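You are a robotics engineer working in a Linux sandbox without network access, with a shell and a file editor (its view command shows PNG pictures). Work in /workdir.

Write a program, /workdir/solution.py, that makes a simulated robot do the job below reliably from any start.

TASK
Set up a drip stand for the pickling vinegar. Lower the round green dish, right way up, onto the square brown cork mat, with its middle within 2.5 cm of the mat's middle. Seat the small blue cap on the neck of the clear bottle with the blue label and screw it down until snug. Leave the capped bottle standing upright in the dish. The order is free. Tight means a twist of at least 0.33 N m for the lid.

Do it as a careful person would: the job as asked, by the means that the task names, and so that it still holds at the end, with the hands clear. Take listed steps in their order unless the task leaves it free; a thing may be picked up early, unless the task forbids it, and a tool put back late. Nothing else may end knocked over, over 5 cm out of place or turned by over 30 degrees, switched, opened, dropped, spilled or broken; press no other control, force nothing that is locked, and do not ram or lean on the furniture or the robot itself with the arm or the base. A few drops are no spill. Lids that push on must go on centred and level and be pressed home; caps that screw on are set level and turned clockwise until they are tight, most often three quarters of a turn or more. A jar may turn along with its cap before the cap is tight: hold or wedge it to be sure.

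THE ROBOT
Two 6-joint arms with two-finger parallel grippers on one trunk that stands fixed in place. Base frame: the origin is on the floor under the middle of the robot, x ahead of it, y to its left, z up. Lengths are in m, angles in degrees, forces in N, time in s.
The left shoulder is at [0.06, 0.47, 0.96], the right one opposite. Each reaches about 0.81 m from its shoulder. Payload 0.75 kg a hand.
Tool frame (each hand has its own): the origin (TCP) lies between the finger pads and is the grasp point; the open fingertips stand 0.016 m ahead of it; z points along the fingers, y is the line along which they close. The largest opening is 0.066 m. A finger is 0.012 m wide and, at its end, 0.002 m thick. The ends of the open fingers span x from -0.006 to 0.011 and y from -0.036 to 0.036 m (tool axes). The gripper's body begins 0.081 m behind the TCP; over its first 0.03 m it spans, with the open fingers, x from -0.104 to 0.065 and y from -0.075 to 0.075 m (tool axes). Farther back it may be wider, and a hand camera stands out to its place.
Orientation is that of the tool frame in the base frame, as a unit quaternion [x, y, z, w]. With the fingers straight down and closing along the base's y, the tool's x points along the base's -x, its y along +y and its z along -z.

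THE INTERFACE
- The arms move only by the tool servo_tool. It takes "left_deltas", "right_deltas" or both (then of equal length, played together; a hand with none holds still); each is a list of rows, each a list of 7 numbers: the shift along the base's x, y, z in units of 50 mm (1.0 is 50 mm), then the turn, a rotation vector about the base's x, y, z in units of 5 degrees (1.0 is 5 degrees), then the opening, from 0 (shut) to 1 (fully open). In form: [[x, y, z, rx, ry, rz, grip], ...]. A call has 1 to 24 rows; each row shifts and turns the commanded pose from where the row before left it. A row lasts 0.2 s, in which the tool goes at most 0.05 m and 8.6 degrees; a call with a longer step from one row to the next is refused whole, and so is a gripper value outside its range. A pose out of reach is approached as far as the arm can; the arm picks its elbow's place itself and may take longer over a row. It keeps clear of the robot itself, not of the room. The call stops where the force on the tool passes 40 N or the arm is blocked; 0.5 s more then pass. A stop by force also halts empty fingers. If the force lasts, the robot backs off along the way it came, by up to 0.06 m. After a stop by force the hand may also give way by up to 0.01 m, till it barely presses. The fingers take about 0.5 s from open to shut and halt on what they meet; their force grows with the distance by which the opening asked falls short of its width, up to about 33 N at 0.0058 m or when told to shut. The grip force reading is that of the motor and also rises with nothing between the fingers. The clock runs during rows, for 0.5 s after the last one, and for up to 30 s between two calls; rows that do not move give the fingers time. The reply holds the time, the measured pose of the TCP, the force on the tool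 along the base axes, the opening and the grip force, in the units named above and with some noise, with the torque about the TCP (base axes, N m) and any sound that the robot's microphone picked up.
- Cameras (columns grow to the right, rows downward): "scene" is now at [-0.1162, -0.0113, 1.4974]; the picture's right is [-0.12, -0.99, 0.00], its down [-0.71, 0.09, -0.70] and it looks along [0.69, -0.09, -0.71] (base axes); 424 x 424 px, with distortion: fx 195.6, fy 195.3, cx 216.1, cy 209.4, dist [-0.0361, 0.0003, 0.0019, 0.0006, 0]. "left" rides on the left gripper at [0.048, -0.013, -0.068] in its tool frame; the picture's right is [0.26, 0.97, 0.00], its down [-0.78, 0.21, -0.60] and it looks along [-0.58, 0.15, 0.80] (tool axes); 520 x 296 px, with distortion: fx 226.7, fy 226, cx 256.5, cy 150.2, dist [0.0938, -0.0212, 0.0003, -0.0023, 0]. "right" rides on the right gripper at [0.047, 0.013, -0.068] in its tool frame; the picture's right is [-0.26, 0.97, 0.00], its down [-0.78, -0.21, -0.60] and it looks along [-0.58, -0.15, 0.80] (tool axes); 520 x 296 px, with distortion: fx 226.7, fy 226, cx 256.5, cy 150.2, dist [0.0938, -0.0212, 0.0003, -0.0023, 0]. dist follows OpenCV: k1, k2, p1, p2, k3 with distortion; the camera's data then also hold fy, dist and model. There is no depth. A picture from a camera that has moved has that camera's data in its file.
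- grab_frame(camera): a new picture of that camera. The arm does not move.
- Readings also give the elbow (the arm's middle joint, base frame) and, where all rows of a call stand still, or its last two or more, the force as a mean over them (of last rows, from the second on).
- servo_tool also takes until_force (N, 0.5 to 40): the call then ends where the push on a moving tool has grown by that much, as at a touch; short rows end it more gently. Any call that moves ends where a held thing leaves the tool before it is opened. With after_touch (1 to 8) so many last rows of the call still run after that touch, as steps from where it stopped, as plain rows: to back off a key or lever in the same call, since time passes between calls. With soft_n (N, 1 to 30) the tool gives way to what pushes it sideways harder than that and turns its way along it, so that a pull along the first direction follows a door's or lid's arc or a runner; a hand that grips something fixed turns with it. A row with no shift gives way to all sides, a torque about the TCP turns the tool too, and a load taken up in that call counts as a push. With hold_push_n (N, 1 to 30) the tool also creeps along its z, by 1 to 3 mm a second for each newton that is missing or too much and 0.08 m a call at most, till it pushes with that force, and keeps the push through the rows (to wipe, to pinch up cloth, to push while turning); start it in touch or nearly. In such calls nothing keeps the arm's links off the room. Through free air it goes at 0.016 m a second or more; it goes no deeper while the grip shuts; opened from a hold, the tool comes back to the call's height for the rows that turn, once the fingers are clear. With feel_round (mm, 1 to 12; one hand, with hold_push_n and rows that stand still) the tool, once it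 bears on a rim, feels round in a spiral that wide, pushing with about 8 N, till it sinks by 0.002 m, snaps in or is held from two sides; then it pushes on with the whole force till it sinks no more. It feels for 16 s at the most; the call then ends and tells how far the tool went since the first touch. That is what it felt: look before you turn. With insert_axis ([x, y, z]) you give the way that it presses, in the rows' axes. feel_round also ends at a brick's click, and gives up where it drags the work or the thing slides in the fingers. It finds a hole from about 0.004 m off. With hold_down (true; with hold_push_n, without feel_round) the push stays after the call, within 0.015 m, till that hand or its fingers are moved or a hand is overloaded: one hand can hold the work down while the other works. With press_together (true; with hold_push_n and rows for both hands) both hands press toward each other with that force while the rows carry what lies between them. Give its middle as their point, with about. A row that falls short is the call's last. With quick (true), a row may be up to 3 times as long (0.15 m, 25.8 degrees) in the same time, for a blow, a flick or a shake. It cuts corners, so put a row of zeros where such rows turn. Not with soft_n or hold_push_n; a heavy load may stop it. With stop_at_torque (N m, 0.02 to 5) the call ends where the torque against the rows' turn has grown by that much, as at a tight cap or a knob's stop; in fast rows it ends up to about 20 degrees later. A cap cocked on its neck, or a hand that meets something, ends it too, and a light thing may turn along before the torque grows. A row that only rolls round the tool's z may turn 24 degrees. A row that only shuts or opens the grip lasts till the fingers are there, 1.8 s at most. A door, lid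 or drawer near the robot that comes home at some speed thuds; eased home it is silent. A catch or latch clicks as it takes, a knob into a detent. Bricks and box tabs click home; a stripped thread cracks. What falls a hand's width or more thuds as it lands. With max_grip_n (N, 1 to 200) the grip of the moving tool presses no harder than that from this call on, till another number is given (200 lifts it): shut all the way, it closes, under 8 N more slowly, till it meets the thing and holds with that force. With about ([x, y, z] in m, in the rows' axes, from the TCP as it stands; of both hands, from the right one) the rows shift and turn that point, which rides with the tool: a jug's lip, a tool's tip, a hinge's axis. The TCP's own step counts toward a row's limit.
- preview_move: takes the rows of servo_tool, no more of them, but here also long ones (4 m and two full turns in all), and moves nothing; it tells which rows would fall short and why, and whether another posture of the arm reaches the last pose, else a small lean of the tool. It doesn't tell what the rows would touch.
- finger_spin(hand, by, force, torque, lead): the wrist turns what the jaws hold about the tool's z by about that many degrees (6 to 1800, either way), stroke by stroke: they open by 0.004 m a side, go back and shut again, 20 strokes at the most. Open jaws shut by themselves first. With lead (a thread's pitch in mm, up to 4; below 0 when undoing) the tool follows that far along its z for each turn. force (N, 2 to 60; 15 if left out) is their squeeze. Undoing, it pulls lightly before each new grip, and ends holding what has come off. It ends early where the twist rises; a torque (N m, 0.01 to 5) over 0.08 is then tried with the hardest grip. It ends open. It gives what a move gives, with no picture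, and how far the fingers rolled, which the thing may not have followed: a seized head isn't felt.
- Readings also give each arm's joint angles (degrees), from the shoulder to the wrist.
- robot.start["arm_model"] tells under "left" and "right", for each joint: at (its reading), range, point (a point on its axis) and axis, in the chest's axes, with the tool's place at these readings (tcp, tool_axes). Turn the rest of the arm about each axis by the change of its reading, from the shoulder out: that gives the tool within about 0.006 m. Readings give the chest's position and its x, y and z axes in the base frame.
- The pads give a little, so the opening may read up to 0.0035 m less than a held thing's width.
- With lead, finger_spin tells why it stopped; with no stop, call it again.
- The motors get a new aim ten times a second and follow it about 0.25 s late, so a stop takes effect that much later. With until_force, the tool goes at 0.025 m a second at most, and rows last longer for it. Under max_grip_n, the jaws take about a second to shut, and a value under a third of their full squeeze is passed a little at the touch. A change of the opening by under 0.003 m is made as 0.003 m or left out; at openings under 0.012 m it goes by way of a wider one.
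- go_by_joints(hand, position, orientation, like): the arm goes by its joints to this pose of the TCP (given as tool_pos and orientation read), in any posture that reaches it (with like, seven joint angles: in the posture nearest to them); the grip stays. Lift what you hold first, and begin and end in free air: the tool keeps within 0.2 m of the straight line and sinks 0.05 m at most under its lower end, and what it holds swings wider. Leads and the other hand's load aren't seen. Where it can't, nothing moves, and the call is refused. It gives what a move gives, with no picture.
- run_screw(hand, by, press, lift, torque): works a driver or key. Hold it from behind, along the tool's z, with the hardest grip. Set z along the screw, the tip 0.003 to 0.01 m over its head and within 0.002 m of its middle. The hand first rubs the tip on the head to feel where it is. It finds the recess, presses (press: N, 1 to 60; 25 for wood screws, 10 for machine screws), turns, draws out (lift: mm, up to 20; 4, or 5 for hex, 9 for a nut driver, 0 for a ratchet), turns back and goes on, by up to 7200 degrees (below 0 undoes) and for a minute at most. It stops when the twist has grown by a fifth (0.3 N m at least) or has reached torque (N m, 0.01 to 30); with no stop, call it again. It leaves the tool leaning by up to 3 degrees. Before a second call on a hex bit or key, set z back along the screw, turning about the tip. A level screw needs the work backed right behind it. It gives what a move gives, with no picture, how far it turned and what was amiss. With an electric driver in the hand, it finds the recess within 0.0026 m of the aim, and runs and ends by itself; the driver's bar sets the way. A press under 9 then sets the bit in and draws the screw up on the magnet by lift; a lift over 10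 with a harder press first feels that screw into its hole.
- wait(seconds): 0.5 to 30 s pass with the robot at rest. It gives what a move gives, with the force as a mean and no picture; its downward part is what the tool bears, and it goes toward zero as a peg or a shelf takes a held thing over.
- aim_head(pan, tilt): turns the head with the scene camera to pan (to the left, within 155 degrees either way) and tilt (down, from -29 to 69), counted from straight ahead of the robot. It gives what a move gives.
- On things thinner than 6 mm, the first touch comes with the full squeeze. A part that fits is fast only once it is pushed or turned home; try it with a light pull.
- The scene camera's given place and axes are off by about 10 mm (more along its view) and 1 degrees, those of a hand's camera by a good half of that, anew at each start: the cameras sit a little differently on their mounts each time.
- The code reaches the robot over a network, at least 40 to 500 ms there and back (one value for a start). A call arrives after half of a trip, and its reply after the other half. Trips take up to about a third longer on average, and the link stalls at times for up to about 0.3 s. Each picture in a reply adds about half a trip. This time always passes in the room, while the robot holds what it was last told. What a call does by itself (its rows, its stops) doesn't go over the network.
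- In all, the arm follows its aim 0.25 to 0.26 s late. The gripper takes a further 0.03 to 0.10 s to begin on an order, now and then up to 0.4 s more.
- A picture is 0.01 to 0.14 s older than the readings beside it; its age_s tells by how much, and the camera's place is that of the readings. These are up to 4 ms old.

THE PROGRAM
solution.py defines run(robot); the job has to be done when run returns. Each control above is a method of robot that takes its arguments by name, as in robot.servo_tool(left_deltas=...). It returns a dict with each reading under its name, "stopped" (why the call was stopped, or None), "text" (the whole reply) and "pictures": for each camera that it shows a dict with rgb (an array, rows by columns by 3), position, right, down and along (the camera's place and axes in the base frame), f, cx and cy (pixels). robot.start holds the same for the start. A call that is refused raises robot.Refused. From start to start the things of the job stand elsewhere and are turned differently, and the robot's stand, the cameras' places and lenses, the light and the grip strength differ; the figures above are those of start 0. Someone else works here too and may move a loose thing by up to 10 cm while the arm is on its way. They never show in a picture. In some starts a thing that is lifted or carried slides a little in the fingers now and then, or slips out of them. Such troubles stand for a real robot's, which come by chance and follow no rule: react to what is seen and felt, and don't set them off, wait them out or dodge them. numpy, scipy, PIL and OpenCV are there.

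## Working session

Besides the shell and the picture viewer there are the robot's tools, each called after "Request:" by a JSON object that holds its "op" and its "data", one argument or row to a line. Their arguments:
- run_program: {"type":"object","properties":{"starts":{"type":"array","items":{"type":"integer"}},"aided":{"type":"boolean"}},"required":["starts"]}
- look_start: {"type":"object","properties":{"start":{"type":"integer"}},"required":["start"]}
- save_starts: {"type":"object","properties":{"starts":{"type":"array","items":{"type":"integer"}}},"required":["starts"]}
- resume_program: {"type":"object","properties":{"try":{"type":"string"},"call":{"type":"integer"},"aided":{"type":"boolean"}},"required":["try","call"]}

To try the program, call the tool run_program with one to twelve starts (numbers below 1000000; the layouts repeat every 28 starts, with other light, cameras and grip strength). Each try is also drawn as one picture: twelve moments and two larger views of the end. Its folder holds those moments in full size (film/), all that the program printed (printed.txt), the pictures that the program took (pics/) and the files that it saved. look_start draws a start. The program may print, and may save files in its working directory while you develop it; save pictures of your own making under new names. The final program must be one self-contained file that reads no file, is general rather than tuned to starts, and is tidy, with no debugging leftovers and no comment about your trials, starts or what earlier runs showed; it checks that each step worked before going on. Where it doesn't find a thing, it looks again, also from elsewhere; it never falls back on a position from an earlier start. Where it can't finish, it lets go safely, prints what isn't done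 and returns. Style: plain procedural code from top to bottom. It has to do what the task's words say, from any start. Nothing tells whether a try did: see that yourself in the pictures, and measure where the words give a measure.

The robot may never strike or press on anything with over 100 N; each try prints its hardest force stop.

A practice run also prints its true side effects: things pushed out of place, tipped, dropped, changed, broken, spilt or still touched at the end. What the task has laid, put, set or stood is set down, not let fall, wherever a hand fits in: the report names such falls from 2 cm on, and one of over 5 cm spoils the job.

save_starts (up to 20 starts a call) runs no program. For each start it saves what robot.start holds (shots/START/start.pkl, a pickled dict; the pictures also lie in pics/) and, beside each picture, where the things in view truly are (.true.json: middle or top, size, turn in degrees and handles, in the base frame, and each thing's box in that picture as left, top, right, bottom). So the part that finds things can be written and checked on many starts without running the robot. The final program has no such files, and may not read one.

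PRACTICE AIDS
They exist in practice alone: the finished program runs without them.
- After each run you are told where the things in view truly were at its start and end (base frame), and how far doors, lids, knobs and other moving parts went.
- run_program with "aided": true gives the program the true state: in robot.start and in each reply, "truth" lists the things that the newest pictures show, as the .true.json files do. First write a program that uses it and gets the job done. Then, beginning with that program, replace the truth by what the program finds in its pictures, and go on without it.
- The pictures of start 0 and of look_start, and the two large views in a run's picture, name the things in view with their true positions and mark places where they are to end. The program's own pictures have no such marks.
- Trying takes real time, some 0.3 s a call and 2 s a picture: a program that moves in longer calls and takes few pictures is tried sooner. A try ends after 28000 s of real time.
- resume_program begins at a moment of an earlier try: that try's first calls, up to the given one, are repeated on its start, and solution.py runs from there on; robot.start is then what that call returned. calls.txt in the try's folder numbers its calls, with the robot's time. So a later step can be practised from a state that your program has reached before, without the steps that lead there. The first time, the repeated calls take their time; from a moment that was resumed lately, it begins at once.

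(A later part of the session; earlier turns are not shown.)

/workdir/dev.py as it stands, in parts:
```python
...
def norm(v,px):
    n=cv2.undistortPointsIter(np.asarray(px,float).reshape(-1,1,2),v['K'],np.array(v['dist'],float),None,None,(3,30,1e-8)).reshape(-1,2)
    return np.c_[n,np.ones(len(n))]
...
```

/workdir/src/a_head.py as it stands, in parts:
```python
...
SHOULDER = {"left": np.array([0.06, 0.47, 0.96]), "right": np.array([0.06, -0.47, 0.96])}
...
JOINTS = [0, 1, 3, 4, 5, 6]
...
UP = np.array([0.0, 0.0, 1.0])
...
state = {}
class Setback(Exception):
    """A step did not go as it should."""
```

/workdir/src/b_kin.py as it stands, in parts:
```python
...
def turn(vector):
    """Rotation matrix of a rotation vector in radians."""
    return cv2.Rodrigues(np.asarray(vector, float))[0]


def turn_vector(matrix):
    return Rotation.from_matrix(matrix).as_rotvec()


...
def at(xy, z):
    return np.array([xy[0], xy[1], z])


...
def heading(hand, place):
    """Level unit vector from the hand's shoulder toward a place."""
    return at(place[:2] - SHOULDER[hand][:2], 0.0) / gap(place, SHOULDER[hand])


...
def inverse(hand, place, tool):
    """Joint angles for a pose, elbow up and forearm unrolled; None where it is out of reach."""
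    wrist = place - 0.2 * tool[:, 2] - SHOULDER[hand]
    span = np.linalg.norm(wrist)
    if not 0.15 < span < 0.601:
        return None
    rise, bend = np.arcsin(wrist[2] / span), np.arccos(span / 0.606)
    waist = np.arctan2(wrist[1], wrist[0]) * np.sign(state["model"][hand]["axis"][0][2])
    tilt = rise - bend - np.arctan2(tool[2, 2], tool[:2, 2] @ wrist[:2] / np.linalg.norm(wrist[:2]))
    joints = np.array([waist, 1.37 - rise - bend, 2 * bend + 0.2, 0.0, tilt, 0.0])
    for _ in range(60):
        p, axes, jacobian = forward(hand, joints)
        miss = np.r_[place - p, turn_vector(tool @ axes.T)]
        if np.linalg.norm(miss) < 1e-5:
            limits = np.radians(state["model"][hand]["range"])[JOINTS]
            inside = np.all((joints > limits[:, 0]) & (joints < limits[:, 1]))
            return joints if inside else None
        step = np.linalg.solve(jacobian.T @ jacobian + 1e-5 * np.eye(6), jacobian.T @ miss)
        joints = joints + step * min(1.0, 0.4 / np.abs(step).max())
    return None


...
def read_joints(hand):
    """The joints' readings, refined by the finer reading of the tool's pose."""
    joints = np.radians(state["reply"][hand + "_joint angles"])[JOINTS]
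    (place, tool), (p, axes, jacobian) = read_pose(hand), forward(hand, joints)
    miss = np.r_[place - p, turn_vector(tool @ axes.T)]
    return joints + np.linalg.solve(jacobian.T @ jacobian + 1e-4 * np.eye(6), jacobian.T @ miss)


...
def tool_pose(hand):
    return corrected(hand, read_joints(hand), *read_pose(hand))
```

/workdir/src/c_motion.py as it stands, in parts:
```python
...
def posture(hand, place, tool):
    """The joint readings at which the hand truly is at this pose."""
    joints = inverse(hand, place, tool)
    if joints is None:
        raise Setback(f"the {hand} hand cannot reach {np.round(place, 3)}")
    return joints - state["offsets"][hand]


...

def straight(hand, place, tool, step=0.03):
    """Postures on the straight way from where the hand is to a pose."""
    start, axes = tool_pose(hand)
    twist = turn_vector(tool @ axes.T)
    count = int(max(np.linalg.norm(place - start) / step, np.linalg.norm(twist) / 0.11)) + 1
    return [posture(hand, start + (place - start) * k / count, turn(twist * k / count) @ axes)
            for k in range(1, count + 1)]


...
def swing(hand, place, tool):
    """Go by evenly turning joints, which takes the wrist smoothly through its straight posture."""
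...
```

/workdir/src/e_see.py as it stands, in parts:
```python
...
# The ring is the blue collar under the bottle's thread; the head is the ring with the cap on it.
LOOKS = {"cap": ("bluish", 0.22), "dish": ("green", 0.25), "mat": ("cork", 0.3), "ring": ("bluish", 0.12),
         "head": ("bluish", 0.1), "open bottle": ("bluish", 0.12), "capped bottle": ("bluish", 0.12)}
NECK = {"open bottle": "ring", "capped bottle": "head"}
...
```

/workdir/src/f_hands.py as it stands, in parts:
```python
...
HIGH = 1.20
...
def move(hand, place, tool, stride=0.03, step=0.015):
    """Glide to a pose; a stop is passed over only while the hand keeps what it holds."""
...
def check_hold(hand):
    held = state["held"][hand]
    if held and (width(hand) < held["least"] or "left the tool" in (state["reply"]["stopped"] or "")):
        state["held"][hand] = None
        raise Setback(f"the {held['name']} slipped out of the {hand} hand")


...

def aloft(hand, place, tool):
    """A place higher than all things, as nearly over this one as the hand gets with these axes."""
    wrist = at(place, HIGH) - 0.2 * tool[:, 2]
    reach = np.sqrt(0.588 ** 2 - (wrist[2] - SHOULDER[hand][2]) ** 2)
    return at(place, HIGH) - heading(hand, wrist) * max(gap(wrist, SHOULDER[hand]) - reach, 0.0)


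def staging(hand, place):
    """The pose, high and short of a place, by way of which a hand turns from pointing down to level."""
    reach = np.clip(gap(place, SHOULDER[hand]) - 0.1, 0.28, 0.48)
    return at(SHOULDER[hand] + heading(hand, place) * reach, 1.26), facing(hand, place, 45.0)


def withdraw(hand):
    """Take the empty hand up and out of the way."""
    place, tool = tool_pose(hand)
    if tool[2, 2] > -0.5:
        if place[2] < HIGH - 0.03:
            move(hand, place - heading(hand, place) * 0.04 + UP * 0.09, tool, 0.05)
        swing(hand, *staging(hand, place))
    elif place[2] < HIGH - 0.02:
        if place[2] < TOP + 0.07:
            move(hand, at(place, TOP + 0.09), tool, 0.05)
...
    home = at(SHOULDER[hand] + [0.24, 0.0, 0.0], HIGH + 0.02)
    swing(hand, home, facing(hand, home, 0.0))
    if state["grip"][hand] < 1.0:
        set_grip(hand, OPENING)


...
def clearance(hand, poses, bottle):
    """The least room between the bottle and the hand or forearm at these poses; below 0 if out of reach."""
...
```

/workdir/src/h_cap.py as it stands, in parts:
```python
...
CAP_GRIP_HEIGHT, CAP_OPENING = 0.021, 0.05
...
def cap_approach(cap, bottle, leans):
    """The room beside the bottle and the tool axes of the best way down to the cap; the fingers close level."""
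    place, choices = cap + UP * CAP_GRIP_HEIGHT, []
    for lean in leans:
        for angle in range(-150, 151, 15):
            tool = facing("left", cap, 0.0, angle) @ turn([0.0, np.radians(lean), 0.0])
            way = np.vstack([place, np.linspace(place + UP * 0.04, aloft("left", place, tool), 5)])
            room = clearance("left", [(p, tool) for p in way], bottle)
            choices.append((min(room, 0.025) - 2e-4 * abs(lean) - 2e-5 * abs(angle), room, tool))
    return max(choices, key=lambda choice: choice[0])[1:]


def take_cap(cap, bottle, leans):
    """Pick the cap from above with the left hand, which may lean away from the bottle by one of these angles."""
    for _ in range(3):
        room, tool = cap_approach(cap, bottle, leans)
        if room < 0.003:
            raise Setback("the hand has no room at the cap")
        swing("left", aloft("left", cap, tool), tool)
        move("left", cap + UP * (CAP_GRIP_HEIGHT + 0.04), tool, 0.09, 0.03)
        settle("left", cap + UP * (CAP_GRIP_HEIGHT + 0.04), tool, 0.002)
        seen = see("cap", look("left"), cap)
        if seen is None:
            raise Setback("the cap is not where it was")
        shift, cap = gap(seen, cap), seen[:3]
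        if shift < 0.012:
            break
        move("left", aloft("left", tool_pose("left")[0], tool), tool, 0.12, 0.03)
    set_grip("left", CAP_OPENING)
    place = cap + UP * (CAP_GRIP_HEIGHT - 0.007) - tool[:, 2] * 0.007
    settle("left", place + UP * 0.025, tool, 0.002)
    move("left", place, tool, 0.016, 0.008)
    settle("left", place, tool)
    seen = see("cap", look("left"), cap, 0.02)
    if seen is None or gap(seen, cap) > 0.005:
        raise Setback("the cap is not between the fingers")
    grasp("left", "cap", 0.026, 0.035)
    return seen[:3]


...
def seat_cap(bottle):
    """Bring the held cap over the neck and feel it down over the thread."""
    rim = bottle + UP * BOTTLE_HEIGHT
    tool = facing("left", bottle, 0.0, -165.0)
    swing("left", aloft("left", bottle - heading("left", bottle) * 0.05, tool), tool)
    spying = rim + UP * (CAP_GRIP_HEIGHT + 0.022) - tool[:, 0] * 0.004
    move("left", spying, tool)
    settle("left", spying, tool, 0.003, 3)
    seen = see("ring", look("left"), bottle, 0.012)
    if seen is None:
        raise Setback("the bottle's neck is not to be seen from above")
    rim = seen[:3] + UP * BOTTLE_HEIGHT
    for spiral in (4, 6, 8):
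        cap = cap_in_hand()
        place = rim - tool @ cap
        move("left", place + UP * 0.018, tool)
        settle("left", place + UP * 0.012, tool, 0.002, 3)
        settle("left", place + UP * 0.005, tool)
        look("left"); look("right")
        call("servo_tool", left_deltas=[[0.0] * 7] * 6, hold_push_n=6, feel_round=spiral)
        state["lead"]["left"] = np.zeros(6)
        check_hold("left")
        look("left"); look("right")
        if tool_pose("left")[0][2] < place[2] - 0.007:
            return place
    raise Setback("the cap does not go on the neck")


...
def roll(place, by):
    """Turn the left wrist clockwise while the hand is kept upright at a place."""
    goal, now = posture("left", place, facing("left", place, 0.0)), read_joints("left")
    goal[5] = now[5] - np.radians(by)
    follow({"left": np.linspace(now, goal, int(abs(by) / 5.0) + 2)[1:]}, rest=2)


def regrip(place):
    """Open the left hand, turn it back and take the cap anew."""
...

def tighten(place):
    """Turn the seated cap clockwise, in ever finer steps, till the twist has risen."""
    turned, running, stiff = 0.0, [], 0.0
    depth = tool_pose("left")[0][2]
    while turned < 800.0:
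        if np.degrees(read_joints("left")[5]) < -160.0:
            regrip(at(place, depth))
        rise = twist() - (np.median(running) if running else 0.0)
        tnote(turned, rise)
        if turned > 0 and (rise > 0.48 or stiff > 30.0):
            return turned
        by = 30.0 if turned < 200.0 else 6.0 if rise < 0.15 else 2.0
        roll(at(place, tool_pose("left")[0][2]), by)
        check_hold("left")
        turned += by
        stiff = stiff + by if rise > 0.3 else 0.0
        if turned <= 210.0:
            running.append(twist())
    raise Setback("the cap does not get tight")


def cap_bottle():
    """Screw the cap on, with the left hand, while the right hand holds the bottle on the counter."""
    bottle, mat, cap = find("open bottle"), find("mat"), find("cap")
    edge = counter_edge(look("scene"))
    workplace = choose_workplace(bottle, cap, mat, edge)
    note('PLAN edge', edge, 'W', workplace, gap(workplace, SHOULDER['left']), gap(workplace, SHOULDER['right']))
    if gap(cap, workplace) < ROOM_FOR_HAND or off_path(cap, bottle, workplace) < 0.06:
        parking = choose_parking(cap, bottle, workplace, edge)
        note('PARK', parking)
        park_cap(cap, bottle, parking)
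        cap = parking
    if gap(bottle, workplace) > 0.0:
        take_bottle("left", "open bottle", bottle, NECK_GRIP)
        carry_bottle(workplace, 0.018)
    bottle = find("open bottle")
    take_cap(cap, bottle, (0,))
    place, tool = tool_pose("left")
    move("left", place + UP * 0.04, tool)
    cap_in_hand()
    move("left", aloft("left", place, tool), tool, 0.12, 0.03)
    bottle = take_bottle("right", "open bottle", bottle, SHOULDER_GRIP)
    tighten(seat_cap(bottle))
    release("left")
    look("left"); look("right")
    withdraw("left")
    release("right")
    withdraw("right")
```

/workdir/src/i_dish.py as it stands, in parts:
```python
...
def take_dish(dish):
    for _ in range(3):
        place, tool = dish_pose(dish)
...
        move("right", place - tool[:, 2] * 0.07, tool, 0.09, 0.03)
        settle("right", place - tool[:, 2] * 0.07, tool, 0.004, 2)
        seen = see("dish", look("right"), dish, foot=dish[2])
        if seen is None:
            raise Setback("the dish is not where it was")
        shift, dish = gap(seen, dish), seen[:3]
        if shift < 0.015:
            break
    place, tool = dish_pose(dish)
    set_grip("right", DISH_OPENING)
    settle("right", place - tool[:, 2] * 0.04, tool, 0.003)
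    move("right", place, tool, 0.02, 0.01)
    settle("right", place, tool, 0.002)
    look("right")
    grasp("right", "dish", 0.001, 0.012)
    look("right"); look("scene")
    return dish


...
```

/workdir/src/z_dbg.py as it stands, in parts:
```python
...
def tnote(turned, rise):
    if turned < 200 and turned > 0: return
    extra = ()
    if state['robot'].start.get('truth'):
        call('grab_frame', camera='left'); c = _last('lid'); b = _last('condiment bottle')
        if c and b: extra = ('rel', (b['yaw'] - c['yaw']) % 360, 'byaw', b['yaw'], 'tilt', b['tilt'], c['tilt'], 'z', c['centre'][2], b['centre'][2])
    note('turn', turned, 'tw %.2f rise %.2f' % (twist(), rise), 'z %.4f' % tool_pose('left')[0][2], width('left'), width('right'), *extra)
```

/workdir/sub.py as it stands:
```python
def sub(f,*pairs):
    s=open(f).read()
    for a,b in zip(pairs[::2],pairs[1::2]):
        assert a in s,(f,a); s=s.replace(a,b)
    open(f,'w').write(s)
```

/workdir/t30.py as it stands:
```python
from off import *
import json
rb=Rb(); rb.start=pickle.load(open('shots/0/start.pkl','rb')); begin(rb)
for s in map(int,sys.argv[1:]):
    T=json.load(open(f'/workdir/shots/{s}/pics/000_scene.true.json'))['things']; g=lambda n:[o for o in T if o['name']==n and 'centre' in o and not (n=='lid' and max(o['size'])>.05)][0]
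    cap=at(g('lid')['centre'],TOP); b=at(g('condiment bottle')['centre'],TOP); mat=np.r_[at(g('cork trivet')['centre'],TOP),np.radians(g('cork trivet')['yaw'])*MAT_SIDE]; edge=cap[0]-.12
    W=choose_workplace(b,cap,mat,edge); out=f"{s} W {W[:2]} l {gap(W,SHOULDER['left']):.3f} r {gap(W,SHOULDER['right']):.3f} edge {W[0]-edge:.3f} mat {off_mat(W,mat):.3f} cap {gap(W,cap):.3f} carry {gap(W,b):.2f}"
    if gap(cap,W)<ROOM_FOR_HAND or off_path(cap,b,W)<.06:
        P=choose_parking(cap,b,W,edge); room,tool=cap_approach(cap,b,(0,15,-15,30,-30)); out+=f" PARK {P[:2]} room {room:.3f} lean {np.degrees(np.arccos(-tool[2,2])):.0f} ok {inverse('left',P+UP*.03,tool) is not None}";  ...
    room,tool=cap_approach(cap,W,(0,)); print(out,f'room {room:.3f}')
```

Request:
{"op": "run_program", "data": {
  "starts": [0,4],
  "aided": true
}}

```text
start 0: the program ran to its end; ended at 475 s after 306 calls; force stops 1, the hardest at 40 N; side effects: none; picture: runs/018_start0/film.png
truly, at the start (base frame, m): nut dish middle [0.483, -0.318, 0.93], turned -47.0 degrees; cork trivet middle [0.432, 0.001, 0.913], turned 5.0 degrees; condiment bottle middle [0.477, 0.176, 1.026], turned -175.0 degrees; nut dish top [0.483, -0.318, 0.914], turned -47.0 degrees; apple ring middle [0.41, -0.58, 0.913], turned -90.0 degrees; popping corn cup middle [0.44, 0.65, 0.94], turned -90.0 degrees; apple ring middle [0.485, -0.58, 0.913], turned -90.0 degrees; lid middle [0.47, 0.27, 0.919], turned -90.0 degrees; apple ring middle [0.56, -0.58, 0.913], turned -90.0 degrees; lid middle [0.675, -0.5, 0.999], turned -90.0 degrees; popper switch middle [0.563, 0.73, 0.954], turned to 0.0 degrees (shut 0.0, open 60.0); screw-top jelly jar middle [0.675, -0.5, 0.956], turned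 -90.0 degrees; pint canning jar middle [0.645, -0.27, 0.971], turned -90.0 degrees
truly, at the end (base frame, m): nut dish middle [0.431, 0.002, 0.936], turned -14.0 degrees; cork trivet middle [0.432, 0.001, 0.913], turned 5.0 degrees; condiment bottle middle [0.429, 0.0, 1.036], turned 162.0 degrees; apple ring middle [0.41, -0.58, 0.913], turned -90.0 degrees; popping corn cup middle [0.44, 0.65, 0.94], turned -90.0 degrees; apple ring middle [0.485, -0.58, 0.913], turned -90.0 degrees; apple ring middle [0.56, -0.58, 0.913], turned -90.0 degrees; lid middle [0.675, -0.5, 0.999], turned -90.0 degrees
truly, parts that move: popper switch turns from 0 (shut) to 60 (open) degrees: 0 at the start, 0 to 0 on the way, 0 at the end; jar cabinet right drawer slides from 0 (shut) to 368 (open) mm: 0 at the start, 0 to 0 on the way, 0 at the end; window cabinet right drawer slides from 0 (shut) to 368 (open) mm: 0 at the start, 0 to 0 on the way, 0 at the end; popper hood turns from 0 (shut) to 100 (open) degrees: -0 at the start, -0 to -0 on the way, -0 at the end; window cabinet left drawer slides from 0 (shut) to 368 (open) mm: 0 at the start, 0 to 0 on the way, 0 at the end
Setback: the left hand cannot reach [0.434 0.362 1.2  ].
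While clearing away: the left hand cannot reach [0.434 0.363 1.2  ].
Done: the capped bottle stands in the dish on the mat.

start 4: the program ran to its end; ended at 359 s after 305 calls; force stops 0; side effects: none; picture: runs/018_start4/film.png
truly, at the start (base frame, m): nut dish middle [0.358, -0.371, 0.93], turned -114.0 degrees; cork trivet middle [0.438, -0.051, 0.913], turned -84.0 degrees; condiment bottle middle [0.374, 0.13, 1.026], turned 22.0 degrees; nut dish top [0.358, -0.371, 0.914], turned -114.0 degrees; popping corn cup middle [0.34, 0.6, 0.94], turned -90.0 degrees; apple ring middle [0.31, -0.63, 0.913], turned -90.0 degrees; apple ring middle [0.385, -0.63, 0.913], turned -90.0 degrees; apple ring middle [0.46, -0.63, 0.913], turned -90.0 degrees; lid middle [0.37, 0.22, 0.919], turned -90.0 degrees; hot air popcorn popper middle [0.549, 0.68, 1.02], turned -90.0 degrees; lid middle [0.666, -0.55, 0.999], turned -90.0 degrees; pint canning jar middle [0.636, -0.32, 0.971], turned -90.0 degrees; screw-top jelly jar middle [0.666, -0.55, 0.956], turned -90.0 degrees; jar cabinet right drawer middle [0.462, 0.374, 0.755], slid to 0.0 (shut 0.0, open 0.368); window cabinet right drawer middle [0.463, -0.584, 0.756], slid to 0.0 (shut 0.0, open 0.368)
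truly, at the end (base frame, m): nut dish middle [0.432, -0.048, 0.936], turned -78.0 degrees; cork trivet middle [0.438, -0.051, 0.913], turned -84.0 degrees; condiment bottle middle [0.434, -0.05, 1.036], turned 15.0 degrees; nut dish top [0.432, -0.048, 0.92], turned -78.0 degrees; apple ring middle [0.31, -0.63, 0.913], turned -90.0 degrees; apple ring middle [0.385, -0.63, 0.913], turned -90.0 degrees; apple ring middle [0.46, -0.63, 0.913], turned -90.0 degrees; hot air popcorn popper middle [0.549, 0.68, 1.02], turned -90.0 degrees; lid middle [0.666, -0.55, 0.999], turned -90.0 degrees; lid middle [0.434, -0.05, 1.147], turned 147.0 degrees
truly, parts that move: jar cabinet right drawer slides from 0 (shut) to 368 (open) mm: 0 at the start, 0 to 0 on the way, 0 at the end; window cabinet right drawer slides from 0 (shut) to 368 (open) mm: 0 at the start, 0 to 0 on the way, 0 at the end; popper switch turns from 0 (shut) to 60 (open) degrees: 0 at the start, 0 to 0 on the way, 0 at the end; popper hood turns from 0 (shut) to 100 (open) degrees: -0 at the start, -0 to -0 on the way, -0 at the end; blind slat turns from 0 (shut) to 72 (open) degrees: 0 at the start, 0 to 0 on the way, 0 at the end; blind slat turns from 0 (shut) to 72 (open) degrees: 0 at the start, 0 to 0 on the way, 0 at the end; blind slat turns from 0 (shut) to 72 (open) degrees: 0 at the start, 0 to 0 on the way, 0 at the end; blind slat turns from 0 (shut) to 72 (open) degrees: 0 at the start, 0 to 0 on the way, 0 at the end
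Done: the capped bottle stands in the dish on the mat.
```

```bash
cd /workdir && grep -v ' > ' runs/018_start0/notes.txt | cut -c1-130; echo; grep -E 'turn|STOP|width|in hand|head|ring' runs/018_start4/notes.txt | cut -c1-130
```

```text
[27] see open bottle scene [0.48   0.1737 0.91  ] fit 0.25 err [ 3.  -2.3] tilt 0 foot 0.91
[28] see mat scene [ 0.4311 -0.0009  0.91  ] fit 0.69 err [-0.9 -1.9] tilt 0 foot 0.91
[29] see cap scene [0.474 0.268 0.91 ] fit 0.59 err [ 4. -2.] tilt 0 foot 0.91
[30] PLAN edge 0.354 W [0.392 0.224 0.91 ] 0.4132 0.7693
[30] PARK [0.46 0.36 0.91]
[38] see cap left [0.4736 0.2667 0.91  ] fit 0.59 err [ 3.6 -3.3] tilt 0 foot 0.91
[49] see cap left [0.4731 0.2676 0.91  ] fit 0.64 err [ 3.1 -2.4] tilt 0 foot 0.91
[50]    width 0.03 32.9
[63] !! SETBACK in park_cap the left hand cannot reach [0.434 0.362 1.2  ]
[67] see open bottle scene [0.48   0.1737 0.91  ] fit 0.24 err [ 3.  -2.3] tilt 0 foot 0.91
[68] see mat scene [ 0.4311 -0.0009  0.91  ] fit 0.69 err [-0.9 -1.9] tilt 0 foot 0.91
[69] see cap scene [0.4624 0.3622 0.91  ] fit 0.61 err [ 5.4 -1.8] tilt 0 foot 0.91
[70] PLAN edge 0.354 W [0.392 0.224 0.91 ] 0.4132 0.7693
[72] see open bottle scene [0.481  0.1733 0.91  ] fit 0.24 err [ 4.  -2.7] tilt 0 foot 0.91
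[78] see ring left [0.4797 0.1743 0.91  ] fit 0.16 err [ 2.7 -1.7] tilt 0 foot 0.91
[82] see ring left [0.4797 0.172  0.91  ] fit 0.22 err [ 2.7 -4. ] tilt 0 foot 0.91
[83]    width 0.0258 32.8
[104] see open bottle scene [0.391  0.2223 0.91  ] fit 0.30 err [ 2.  -0.7] tilt 0 foot 0.91
[110] see cap left [0.4616 0.3618 0.91  ] fit 0.57 err [ 4.6 -2.2] tilt 0 foot 0.91
[119] see cap left [0.4616 0.3618 0.91  ] fit 0.53 err [ 4.6 -2.2] tilt 0 foot 0.91
[120]    width 0.0297 33.7
[123] in hand [-0.4  0.4 19.3] fit 0.62 err [ 4.  -2.4  0.2] tilt 0
[125]    STOP  left hand out of reach, approached as far as the arm can: row 4 (row 4: joint 5 at its end (1 is at the shoulder); 
[128] see open bottle scene [0.391 0.222 0.91 ] fit 0.30 err [ 2. -1.] tilt 0 foot 0.91
[133] see ring right [0.39   0.2213 0.91  ] fit 0.48 err [ 1.  -1.7] tilt 0 foot 0.91
[139] see ring right [0.3897 0.2217 0.91  ] fit 0.34 err [ 0.7 -1.3] tilt 0 foot 0.91
[140]    width 0.0462 33.3
[146] see ring left [0.391 0.221 0.91 ] fit 0.36 err [ 2. -2.] tilt 0 foot 0.91
[147] in hand [ 0.3  0.3 19. ] fit 0.47 err [ 4.6 -4.1  2. ] tilt 1
[157]    STOP stopped in row 6 (left hand): the force on the tool passed its limit at 40 N (the readings are from after the  the l
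[160] turn 0.0 tw -0.04 rise -0.04 z 1.1529 0.0297 0.0462 rel 132.0 byaw -177.0 tilt 0 0 z 1.141 1.027
[168] turn 210.0 tw 0.07 rise 0.03 z 1.1507 0.0297 0.0462 rel 342.0 byaw -177.0 tilt 1 1 z 1.139 1.027
[170] turn 216.0 tw 0.04 rise -0.00 z 1.1505 0.0297 0.0462 rel 348.0 byaw -177.0 tilt 1 1 z 1.138 1.027
[172] turn 222.0 tw 0.03 rise -0.02 z 1.1506 0.0297 0.0459 rel 354.0 byaw -177.0 tilt 0 0 z 1.138 1.027
[174] turn 228.0 tw 0.15 rise 0.11 z 1.1507 0.0297 0.0459 rel 0.0 byaw -177.0 tilt 0 0 z 1.138 1.027
[176] turn 234.0 tw 0.17 rise 0.13 z 1.1506 0.0297 0.0459 rel 6.0 byaw -177.0 tilt 0 0 z 1.138 1.027
[178] turn 240.0 tw 0.14 rise 0.10 z 1.1508 0.0297 0.0459 rel 12.0 byaw -177.0 tilt 0 1 z 1.138 1.027
[180] turn 246.0 tw 0.23 rise 0.19 z 1.1510 0.0297 0.0459 rel 17.0 byaw -177.0 tilt 1 1 z 1.139 1.027
[182] turn 248.0 tw 0.16 rise 0.12 z 1.1506 0.0297 0.0459 rel 19.0 byaw -177.0 tilt 1 1 z 1.138 1.027
[184] turn 254.0 tw 0.32 rise 0.28 z 1.1503 0.0297 0.0459 rel 24.0 byaw -177.0 tilt 1 1 z 1.138 1.027
[186] turn 256.0 tw 0.46 rise 0.41 z 1.1504 0.0297 0.0459 rel 26.0 byaw -177.0 tilt 1 1 z 1.138 1.027
[188] turn 258.0 tw 0.44 rise 0.40 z 1.1505 0.03 0.0459 rel 27.0 byaw -177.0 tilt 1 1 z 1.138 1.027
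[190] turn 260.0 tw 0.36 rise 0.31 z 1.1504 0.03 0.0459 rel 28.0 byaw -178.0 tilt 1 1 z 1.138 1.027
[192] turn 262.0 tw 0.41 rise 0.36 z 1.1503 0.03 0.0456 rel 30.0 byaw -178.0 tilt 1 1 z 1.138 1.027
[194] turn 264.0 tw 0.53 rise 0.49 z 1.1503 0.03 0.0454 rel 30.0 byaw -179.0 tilt 1 1 z 1.138 1.027
[208] see dish scene [ 0.4804 -0.3209  0.91  ] fit 0.57 err [-2.6 -2.9] tilt 0 foot 0.91
[209] see mat scene [ 0.4311 -0.0009  0.91  ] fit 0.69 err [-0.9 -1.9] tilt 0 foot 0.91
[215] see dish right [ 0.4807 -0.3212  0.91  ] fit 0.28 err [-2.3 -3.2] tilt 0 foot 0.91
[224]    width 0.0042 32.5
[227] see mat scene [ 0.4309 -0.0007  0.91  ] fit 0.69 err [-1.1 -1.7] tilt 0 foot 0.91
[257] see dish scene [ 0.4297 -0.0004  0.916 ] fit 0.69 err [-1.3 -2.4] tilt 0 foot 0.916
[257] see mat scene [ 0.4313 -0.0009  0.91  ] fit 0.58 err [-0.7 -1.9] tilt 0 foot 0.91
[258] see capped bottle scene [0.39   0.2253 0.91  ] fit 0.50 err [ 2.  -1.7] tilt 0 foot 0.91
[260] see capped bottle scene [0.39   0.2253 0.91  ] fit 0.50 err [ 2.  -1.7] tilt 0 foot 0.91
[266] see head left [0.3923 0.2243 0.91  ] fit 0.15 err [ 4.3 -2.7] tilt 0 foot 0.91
[272] see head left [0.392 0.225 0.91 ] fit 0.30 err [ 4. -2.] tilt 0 foot 0.91
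[273]    width 0.0249 33.5
[274] see dish scene [ 0.4288 -0.0003  0.916 ] fit 0.70 err [-2.2 -2.3] tilt 0 foot 0.916
[306] see capped bottle scene [ 0.4291 -0.002   0.92  ] fit 0.30 err [ 0.1 -2. ] tilt 0 foot 0.92

[48]    width 0.0299 32.2
[74] see ring left [0.3753 0.1283 0.91  ] fit 0.13 err [ 1.3 -1.7] tilt 0 foot 0.91
[78] see ring left [0.3777 0.1293 0.91  ] fit 0.21 err [ 3.7 -0.7] tilt 0 foot 0.91
[79]    width 0.0258 31.8
[114]    width 0.0306 31.6
[117] in hand [ 0.2 -0.5 20.4] fit 0.52 err [ 3.7 -2.5  0.1] tilt 0
[128] see ring right [0.3173 0.1883 0.91  ] fit 0.42 err [ 1.3 -2.7] tilt 0 foot 0.91
[135] see ring right [0.317  0.1897 0.91  ] fit 0.28 err [ 1.  -1.3] tilt 0 foot 0.91
[136]    width 0.0479 32.1
[142] see ring left [0.317 0.189 0.91 ] fit 0.33 err [ 2. -2.] tilt 0 foot 0.91
[143] in hand [ 0.7  0.3 19.5] fit 0.47 err [ 4.7 -2.2  2.1] tilt 0
[151]    STOP stopped in row 6 (left hand): it sank and bears again, or is held from two sides; the commanded pose is now th the l
[154] turn 0.0 tw -0.10 rise -0.10 z 1.1533 0.0306 0.0476 rel 328.0 byaw 22.0 tilt 1 1 z 1.141 1.027
[162] turn 210.0 tw 0.12 rise 0.02 z 1.1508 0.0303 0.0473 rel 179.0 byaw 22.0 tilt 1 1 z 1.138 1.027
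[164] turn 216.0 tw -0.03 rise -0.13 z 1.1508 0.0303 0.0473 rel 185.0 byaw 22.0 tilt 1 1 z 1.138 1.027
[166] turn 222.0 tw 0.03 rise -0.08 z 1.1507 0.0303 0.0473 rel 191.0 byaw 22.0 tilt 1 1 z 1.138 1.027
[168] turn 228.0 tw 0.05 rise -0.05 z 1.1507 0.0303 0.0473 rel 197.0 byaw 22.0 tilt 1 1 z 1.138 1.027
[170] turn 234.0 tw 0.00 rise -0.10 z 1.1506 0.0303 0.0473 rel 203.0 byaw 22.0 tilt 1 1 z 1.138 1.027
[172] turn 240.0 tw 0.11 rise 0.01 z 1.1505 0.0303 0.0473 rel 209.0 byaw 22.0 tilt 1 1 z 1.138 1.027
[174] turn 246.0 tw 0.24 rise 0.14 z 1.1504 0.0303 0.0473 rel 214.0 byaw 22.0 tilt 1 1 z 1.138 1.027
[176] turn 252.0 tw 0.34 rise 0.24 z 1.1505 0.0303 0.0473 rel 219.0 byaw 22.0 tilt 1 1 z 1.138 1.027
[178] turn 254.0 tw 0.44 rise 0.34 z 1.1504 0.0303 0.0473 rel 221.0 byaw 22.0 tilt 1 1 z 1.138 1.027
[180] turn 256.0 tw 0.35 rise 0.25 z 1.1504 0.0303 0.0473 rel 222.0 byaw 22.0 tilt 1 1 z 1.138 1.027
[182] turn 258.0 tw 0.50 rise 0.40 z 1.1504 0.0303 0.0473 rel 224.0 byaw 22.0 tilt 1 1 z 1.138 1.027
[184] turn 260.0 tw 0.53 rise 0.43 z 1.1503 0.0306 0.0473 rel 226.0 byaw 22.0 tilt 1 1 z 1.138 1.027
[186] turn 262.0 tw 0.55 rise 0.45 z 1.1503 0.0306 0.0473 rel 228.0 byaw 22.0 tilt 1 1 z 1.138 1.027
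[188] turn 264.0 tw 0.60 rise 0.50 z 1.1504 0.0306 0.0473 rel 229.0 byaw 22.0 tilt 1 1 z 1.138 1.027
[218]    width 0.0024 32.3
[260] see head left [0.3157 0.1873 0.91  ] fit 0.16 err [ 2.7 -1.7] tilt 0 foot 0.91
[266] see head left [0.317  0.1873 0.91  ] fit 0.30 err [ 4.  -1.7] tilt 0 foot 0.91
[267]    width 0.0258 32.4
```

```bash
cd /workdir && python3 - <<'E'
from sub import sub
s=open('src/f_hands.py').read()
a=s.index('def aloft'); b=s.index('def staging')
s=s[:a]+'''def aloft(hand, place, tool):
    """The pose over a place, higher than all things, with the hand leaning out as far as its reach asks."""
    place, across = at(place, HIGH), np.cross(heading(hand, place), UP)
    for lean in np.radians(np.arange(0.0, 90.0, 5.0)):
        axes = turn(across * lean) @ tool
        if np.linalg.norm(place - 0.2 * axes[:, 2] - SHOULDER[hand]) < 0.58:
            joints = inverse(hand, place, axes)
            if joints is not None and joints[4] < np.radians(118.0):
                return place, axes
    raise Setback(f"the {hand} hand cannot get over {np.round(place[:2], 3)}")


'''+s[b:]
s=s.replace('move(hand, aloft(hand, place, tool), tool, 0.12, 0.03)','move(hand, *aloft(hand, place, tool), 0.12, 0.03)')
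open('src/f_hands.py','w').write(s)
sub('src/c_motion.py','''    return joints - state["offsets"][hand]
''','''    low, high = np.radians(np.array(state["model"][hand]["range"])[JOINTS] + [1.5, -1.5]).T
    return np.clip(joints - state["offsets"][hand], low, high)
''','''def straight(hand, place, tool, step=0.03):
    """Postures on the straight way from where the hand is to a pose."""
    start, axes = tool_pose(hand)
    twist = turn_vector(tool @ axes.T)
    count = int(max(np.linalg.norm(place - start) / step, np.linalg.norm(twist) / 0.11)) + 1
    return [posture(hand, start + (place - start) * k / count, turn(twist * k / count) @ axes)
            for k in range(1, count + 1)]
''','''def between(start, axes, place, tool, step):
    """Poses on the straight way from one pose to another."""
    swivel = turn_vector(tool @ axes.T)
    count = int(max(np.linalg.norm(place - start) / step, np.linalg.norm(swivel) / 0.11)) + 1
    return [(start + (place - start) * k / count, turn(swivel * k / count) @ axes) for k in range(1, count + 1)]


def straight(hand, place, tool, step=0.03):
    """Postures on the straight way from where the hand is to a pose."""
    return [posture(hand, *pose) for pose in between(*tool_pose(hand), place, tool, step)]
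''')
sub('src/b_kin.py','''            inside = np.all((joints > limits[:, 0]) & (joints < limits[:, 1]))''','''            inside = np.all((joints > limits[:, 0] - 0.08) & (joints < limits[:, 1] + 0.08))''')
sub('src/h_cap.py','''            way = np.vstack([place, np.linspace(place + UP * 0.04, aloft("left", place, tool), 5)])
            room = clearance("left", [(p, tool) for p in way], bottle)
''','''            way = [(place, tool)] + between(place + UP * 0.04, tool, *aloft("left", place, tool), 0.05)
            room = clearance("left", way, bottle)
''','swing("left", aloft("left", cap, tool), tool)','swing("left", *aloft("left", cap, tool))',
'move("left", aloft("left", tool_pose("left")[0], tool), tool, 0.12, 0.03)','move("left", *aloft("left", *tool_pose("left")), 0.12, 0.03)',
'swing("left", aloft("left", bottle - heading("left", bottle) * 0.05, tool), tool)','swing("left", *aloft("left", bottle - heading("left", bottle) * 0.04, tool))',
'move("left", aloft("left", place, tool), tool, 0.12, 0.03)','move("left", *aloft("left", place, tool), 0.12, 0.03)',
'(CAP_GRIP_HEIGHT + 0.022) - tool[:, 0] * 0.004','(CAP_GRIP_HEIGHT + 0.018) - tool[:, 0] * 0.006',
'move("left", place + UP * 0.018, tool)','move("left", place + UP * 0.016, tool)')
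s=open('src/h_cap.py').read()
a=s.index('def tighten'); b=s.index('def cap_bottle')
s=s[:a]+'''def tighten(place):
    """Turn the seated cap clockwise, in ever finer steps, till the twist has risen well over its running value."""
    depth, turned, stiff, twists, running = tool_pose("left")[0][2], 0.0, 0.0, [], 0.0
    while turned < 800.0:
        if np.degrees(read_joints("left")[5]) < -160.0:
            regrip(at(place, depth))
        by = 30.0 if turned < 200.0 else 6.0 if np.mean(twists[-2:]) < running + 0.13 else 2.0
        roll(at(place, tool_pose("left")[0][2]), by)
        check_hold("left")
        turned += by
        twists.append(twist())
        if by == 30.0:
            running = np.clip(np.median(twists), 0.03, 0.12)
        rise = np.mean(twists[-3:]) - running
        stiff = stiff + by if rise > 0.33 else 0.0
        tnote(turned, rise)
        if rise > 0.47 or stiff > 20.0:
            return turned
    raise Setback("the cap does not get tight")


'''+s[b:]
open('src/h_cap.py','w').write(s)
sub('src/i_dish.py','swing("right", aloft("right", place, tool), tool)','swing("right", *aloft("right", place, tool))')
sub('src/e_see.py','"ring": ("bluish", 0.12)','"ring": ("bluish", 0.07)','"head": ("bluish", 0.1)','"head": ("bluish", 0.07)','"dish": ("green", 0.25)','"dish": ("green", 0.18)')
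E
time python3 t30.py 0 2 6 9 14 17 18 4 5 24 26 21 2>/dev/null; ./build.sh
cat > summ.sh <<'E'
#!/bin/bash
# summ.sh run-number: what went amiss, and the last turn line
for d in runs/$1_start*; do echo "== $d"; grep -E 'SETBACK|STOP|None|Trace|Error' $d/notes.txt | grep -v 'it sank' | cut -c1-150 | awk '!s[$1]++' | head -${2:-12}; grep 'turn ' $d/notes.txt | sed -n '$p' | cut -c1-130; done
E
chmod +x summ.sh
```

```text
0 W [0.388 0.224] l 0.410 r 0.768 edge 0.038 mat 0.131 cap 0.094 carry 0.10 PARK [0.46 0.35] room 0.033 lean 30 ok True room 0.034
2 W [0.344 0.216] l 0.381 r 0.742 edge 0.044 mat 0.098 cap 0.093 carry 0.19 PARK [0.42 0.37] room 0.031 lean 15 ok True room 0.061
6 W [0.344 0.216] l 0.381 r 0.742 edge 0.044 mat 0.171 cap 0.076 carry 0.11 PARK [0.45 0.32] room 0.023 lean nan ok True room 0.027
9 W [0.336 0.216] l 0.375 r 0.739 edge 0.086 mat 0.059 cap 0.064 carry 0.16 PARK [0.31 0.37] room 0.030 lean 15 ok True room 0.025
14 W [0.388 0.224] l 0.410 r 0.768 edge 0.038 mat 0.133 cap 0.094 carry 0.21 PARK [0.47 0.38] room 0.026 lean 0 ok True room 0.062
17 W [0.344 0.216] l 0.381 r 0.742 edge 0.044 mat 0.108 cap 0.076 carry 0.05 PARK [0.45 0.32] room 0.031 lean 30 ok True room 0.027
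18 W [0.344 0.216] l 0.381 r 0.742 edge 0.044 mat 0.128 cap 0.093 carry 0.04 PARK [0.44 0.33] room 0.034 lean 30 ok True room 0.033
4 W [0.312 0.188] l 0.378 r 0.705 edge 0.062 mat 0.156 cap 0.066 carry 0.08 PARK [0.43 0.28] room 0.033 lean 30 ok True room 0.028
5 W [0.328 0.204] l 0.378 r 0.725 edge 0.078 mat 0.179 cap 0.045 carry 0.09 PARK [0.44 0.3 ] room 0.026 lean 30 ok True room 0.025
24 W [0.292 0.172] l 0.378 r 0.683 edge 0.042 mat 0.072 cap 0.125 carry 0.18 PARK [0.32 0.36] room 0.027 lean 30 ok True room 0.076
26 W [0.344 0.216] l 0.381 r 0.742 edge 0.044 mat 0.193 cap 0.076 carry 0.13 PARK [0.45 0.32] room 0.026 lean 30 ok True room 0.027
21 W [0.312 0.188] l 0.378 r 0.705 edge 0.062 mat 0.252 cap 0.061 carry 0.21 PARK [0.43 0.28] room 0.043 lean 0 ok True room 0.028
built
real	0m14.914s
user	0m15.005s
sys	0m0.072s
```

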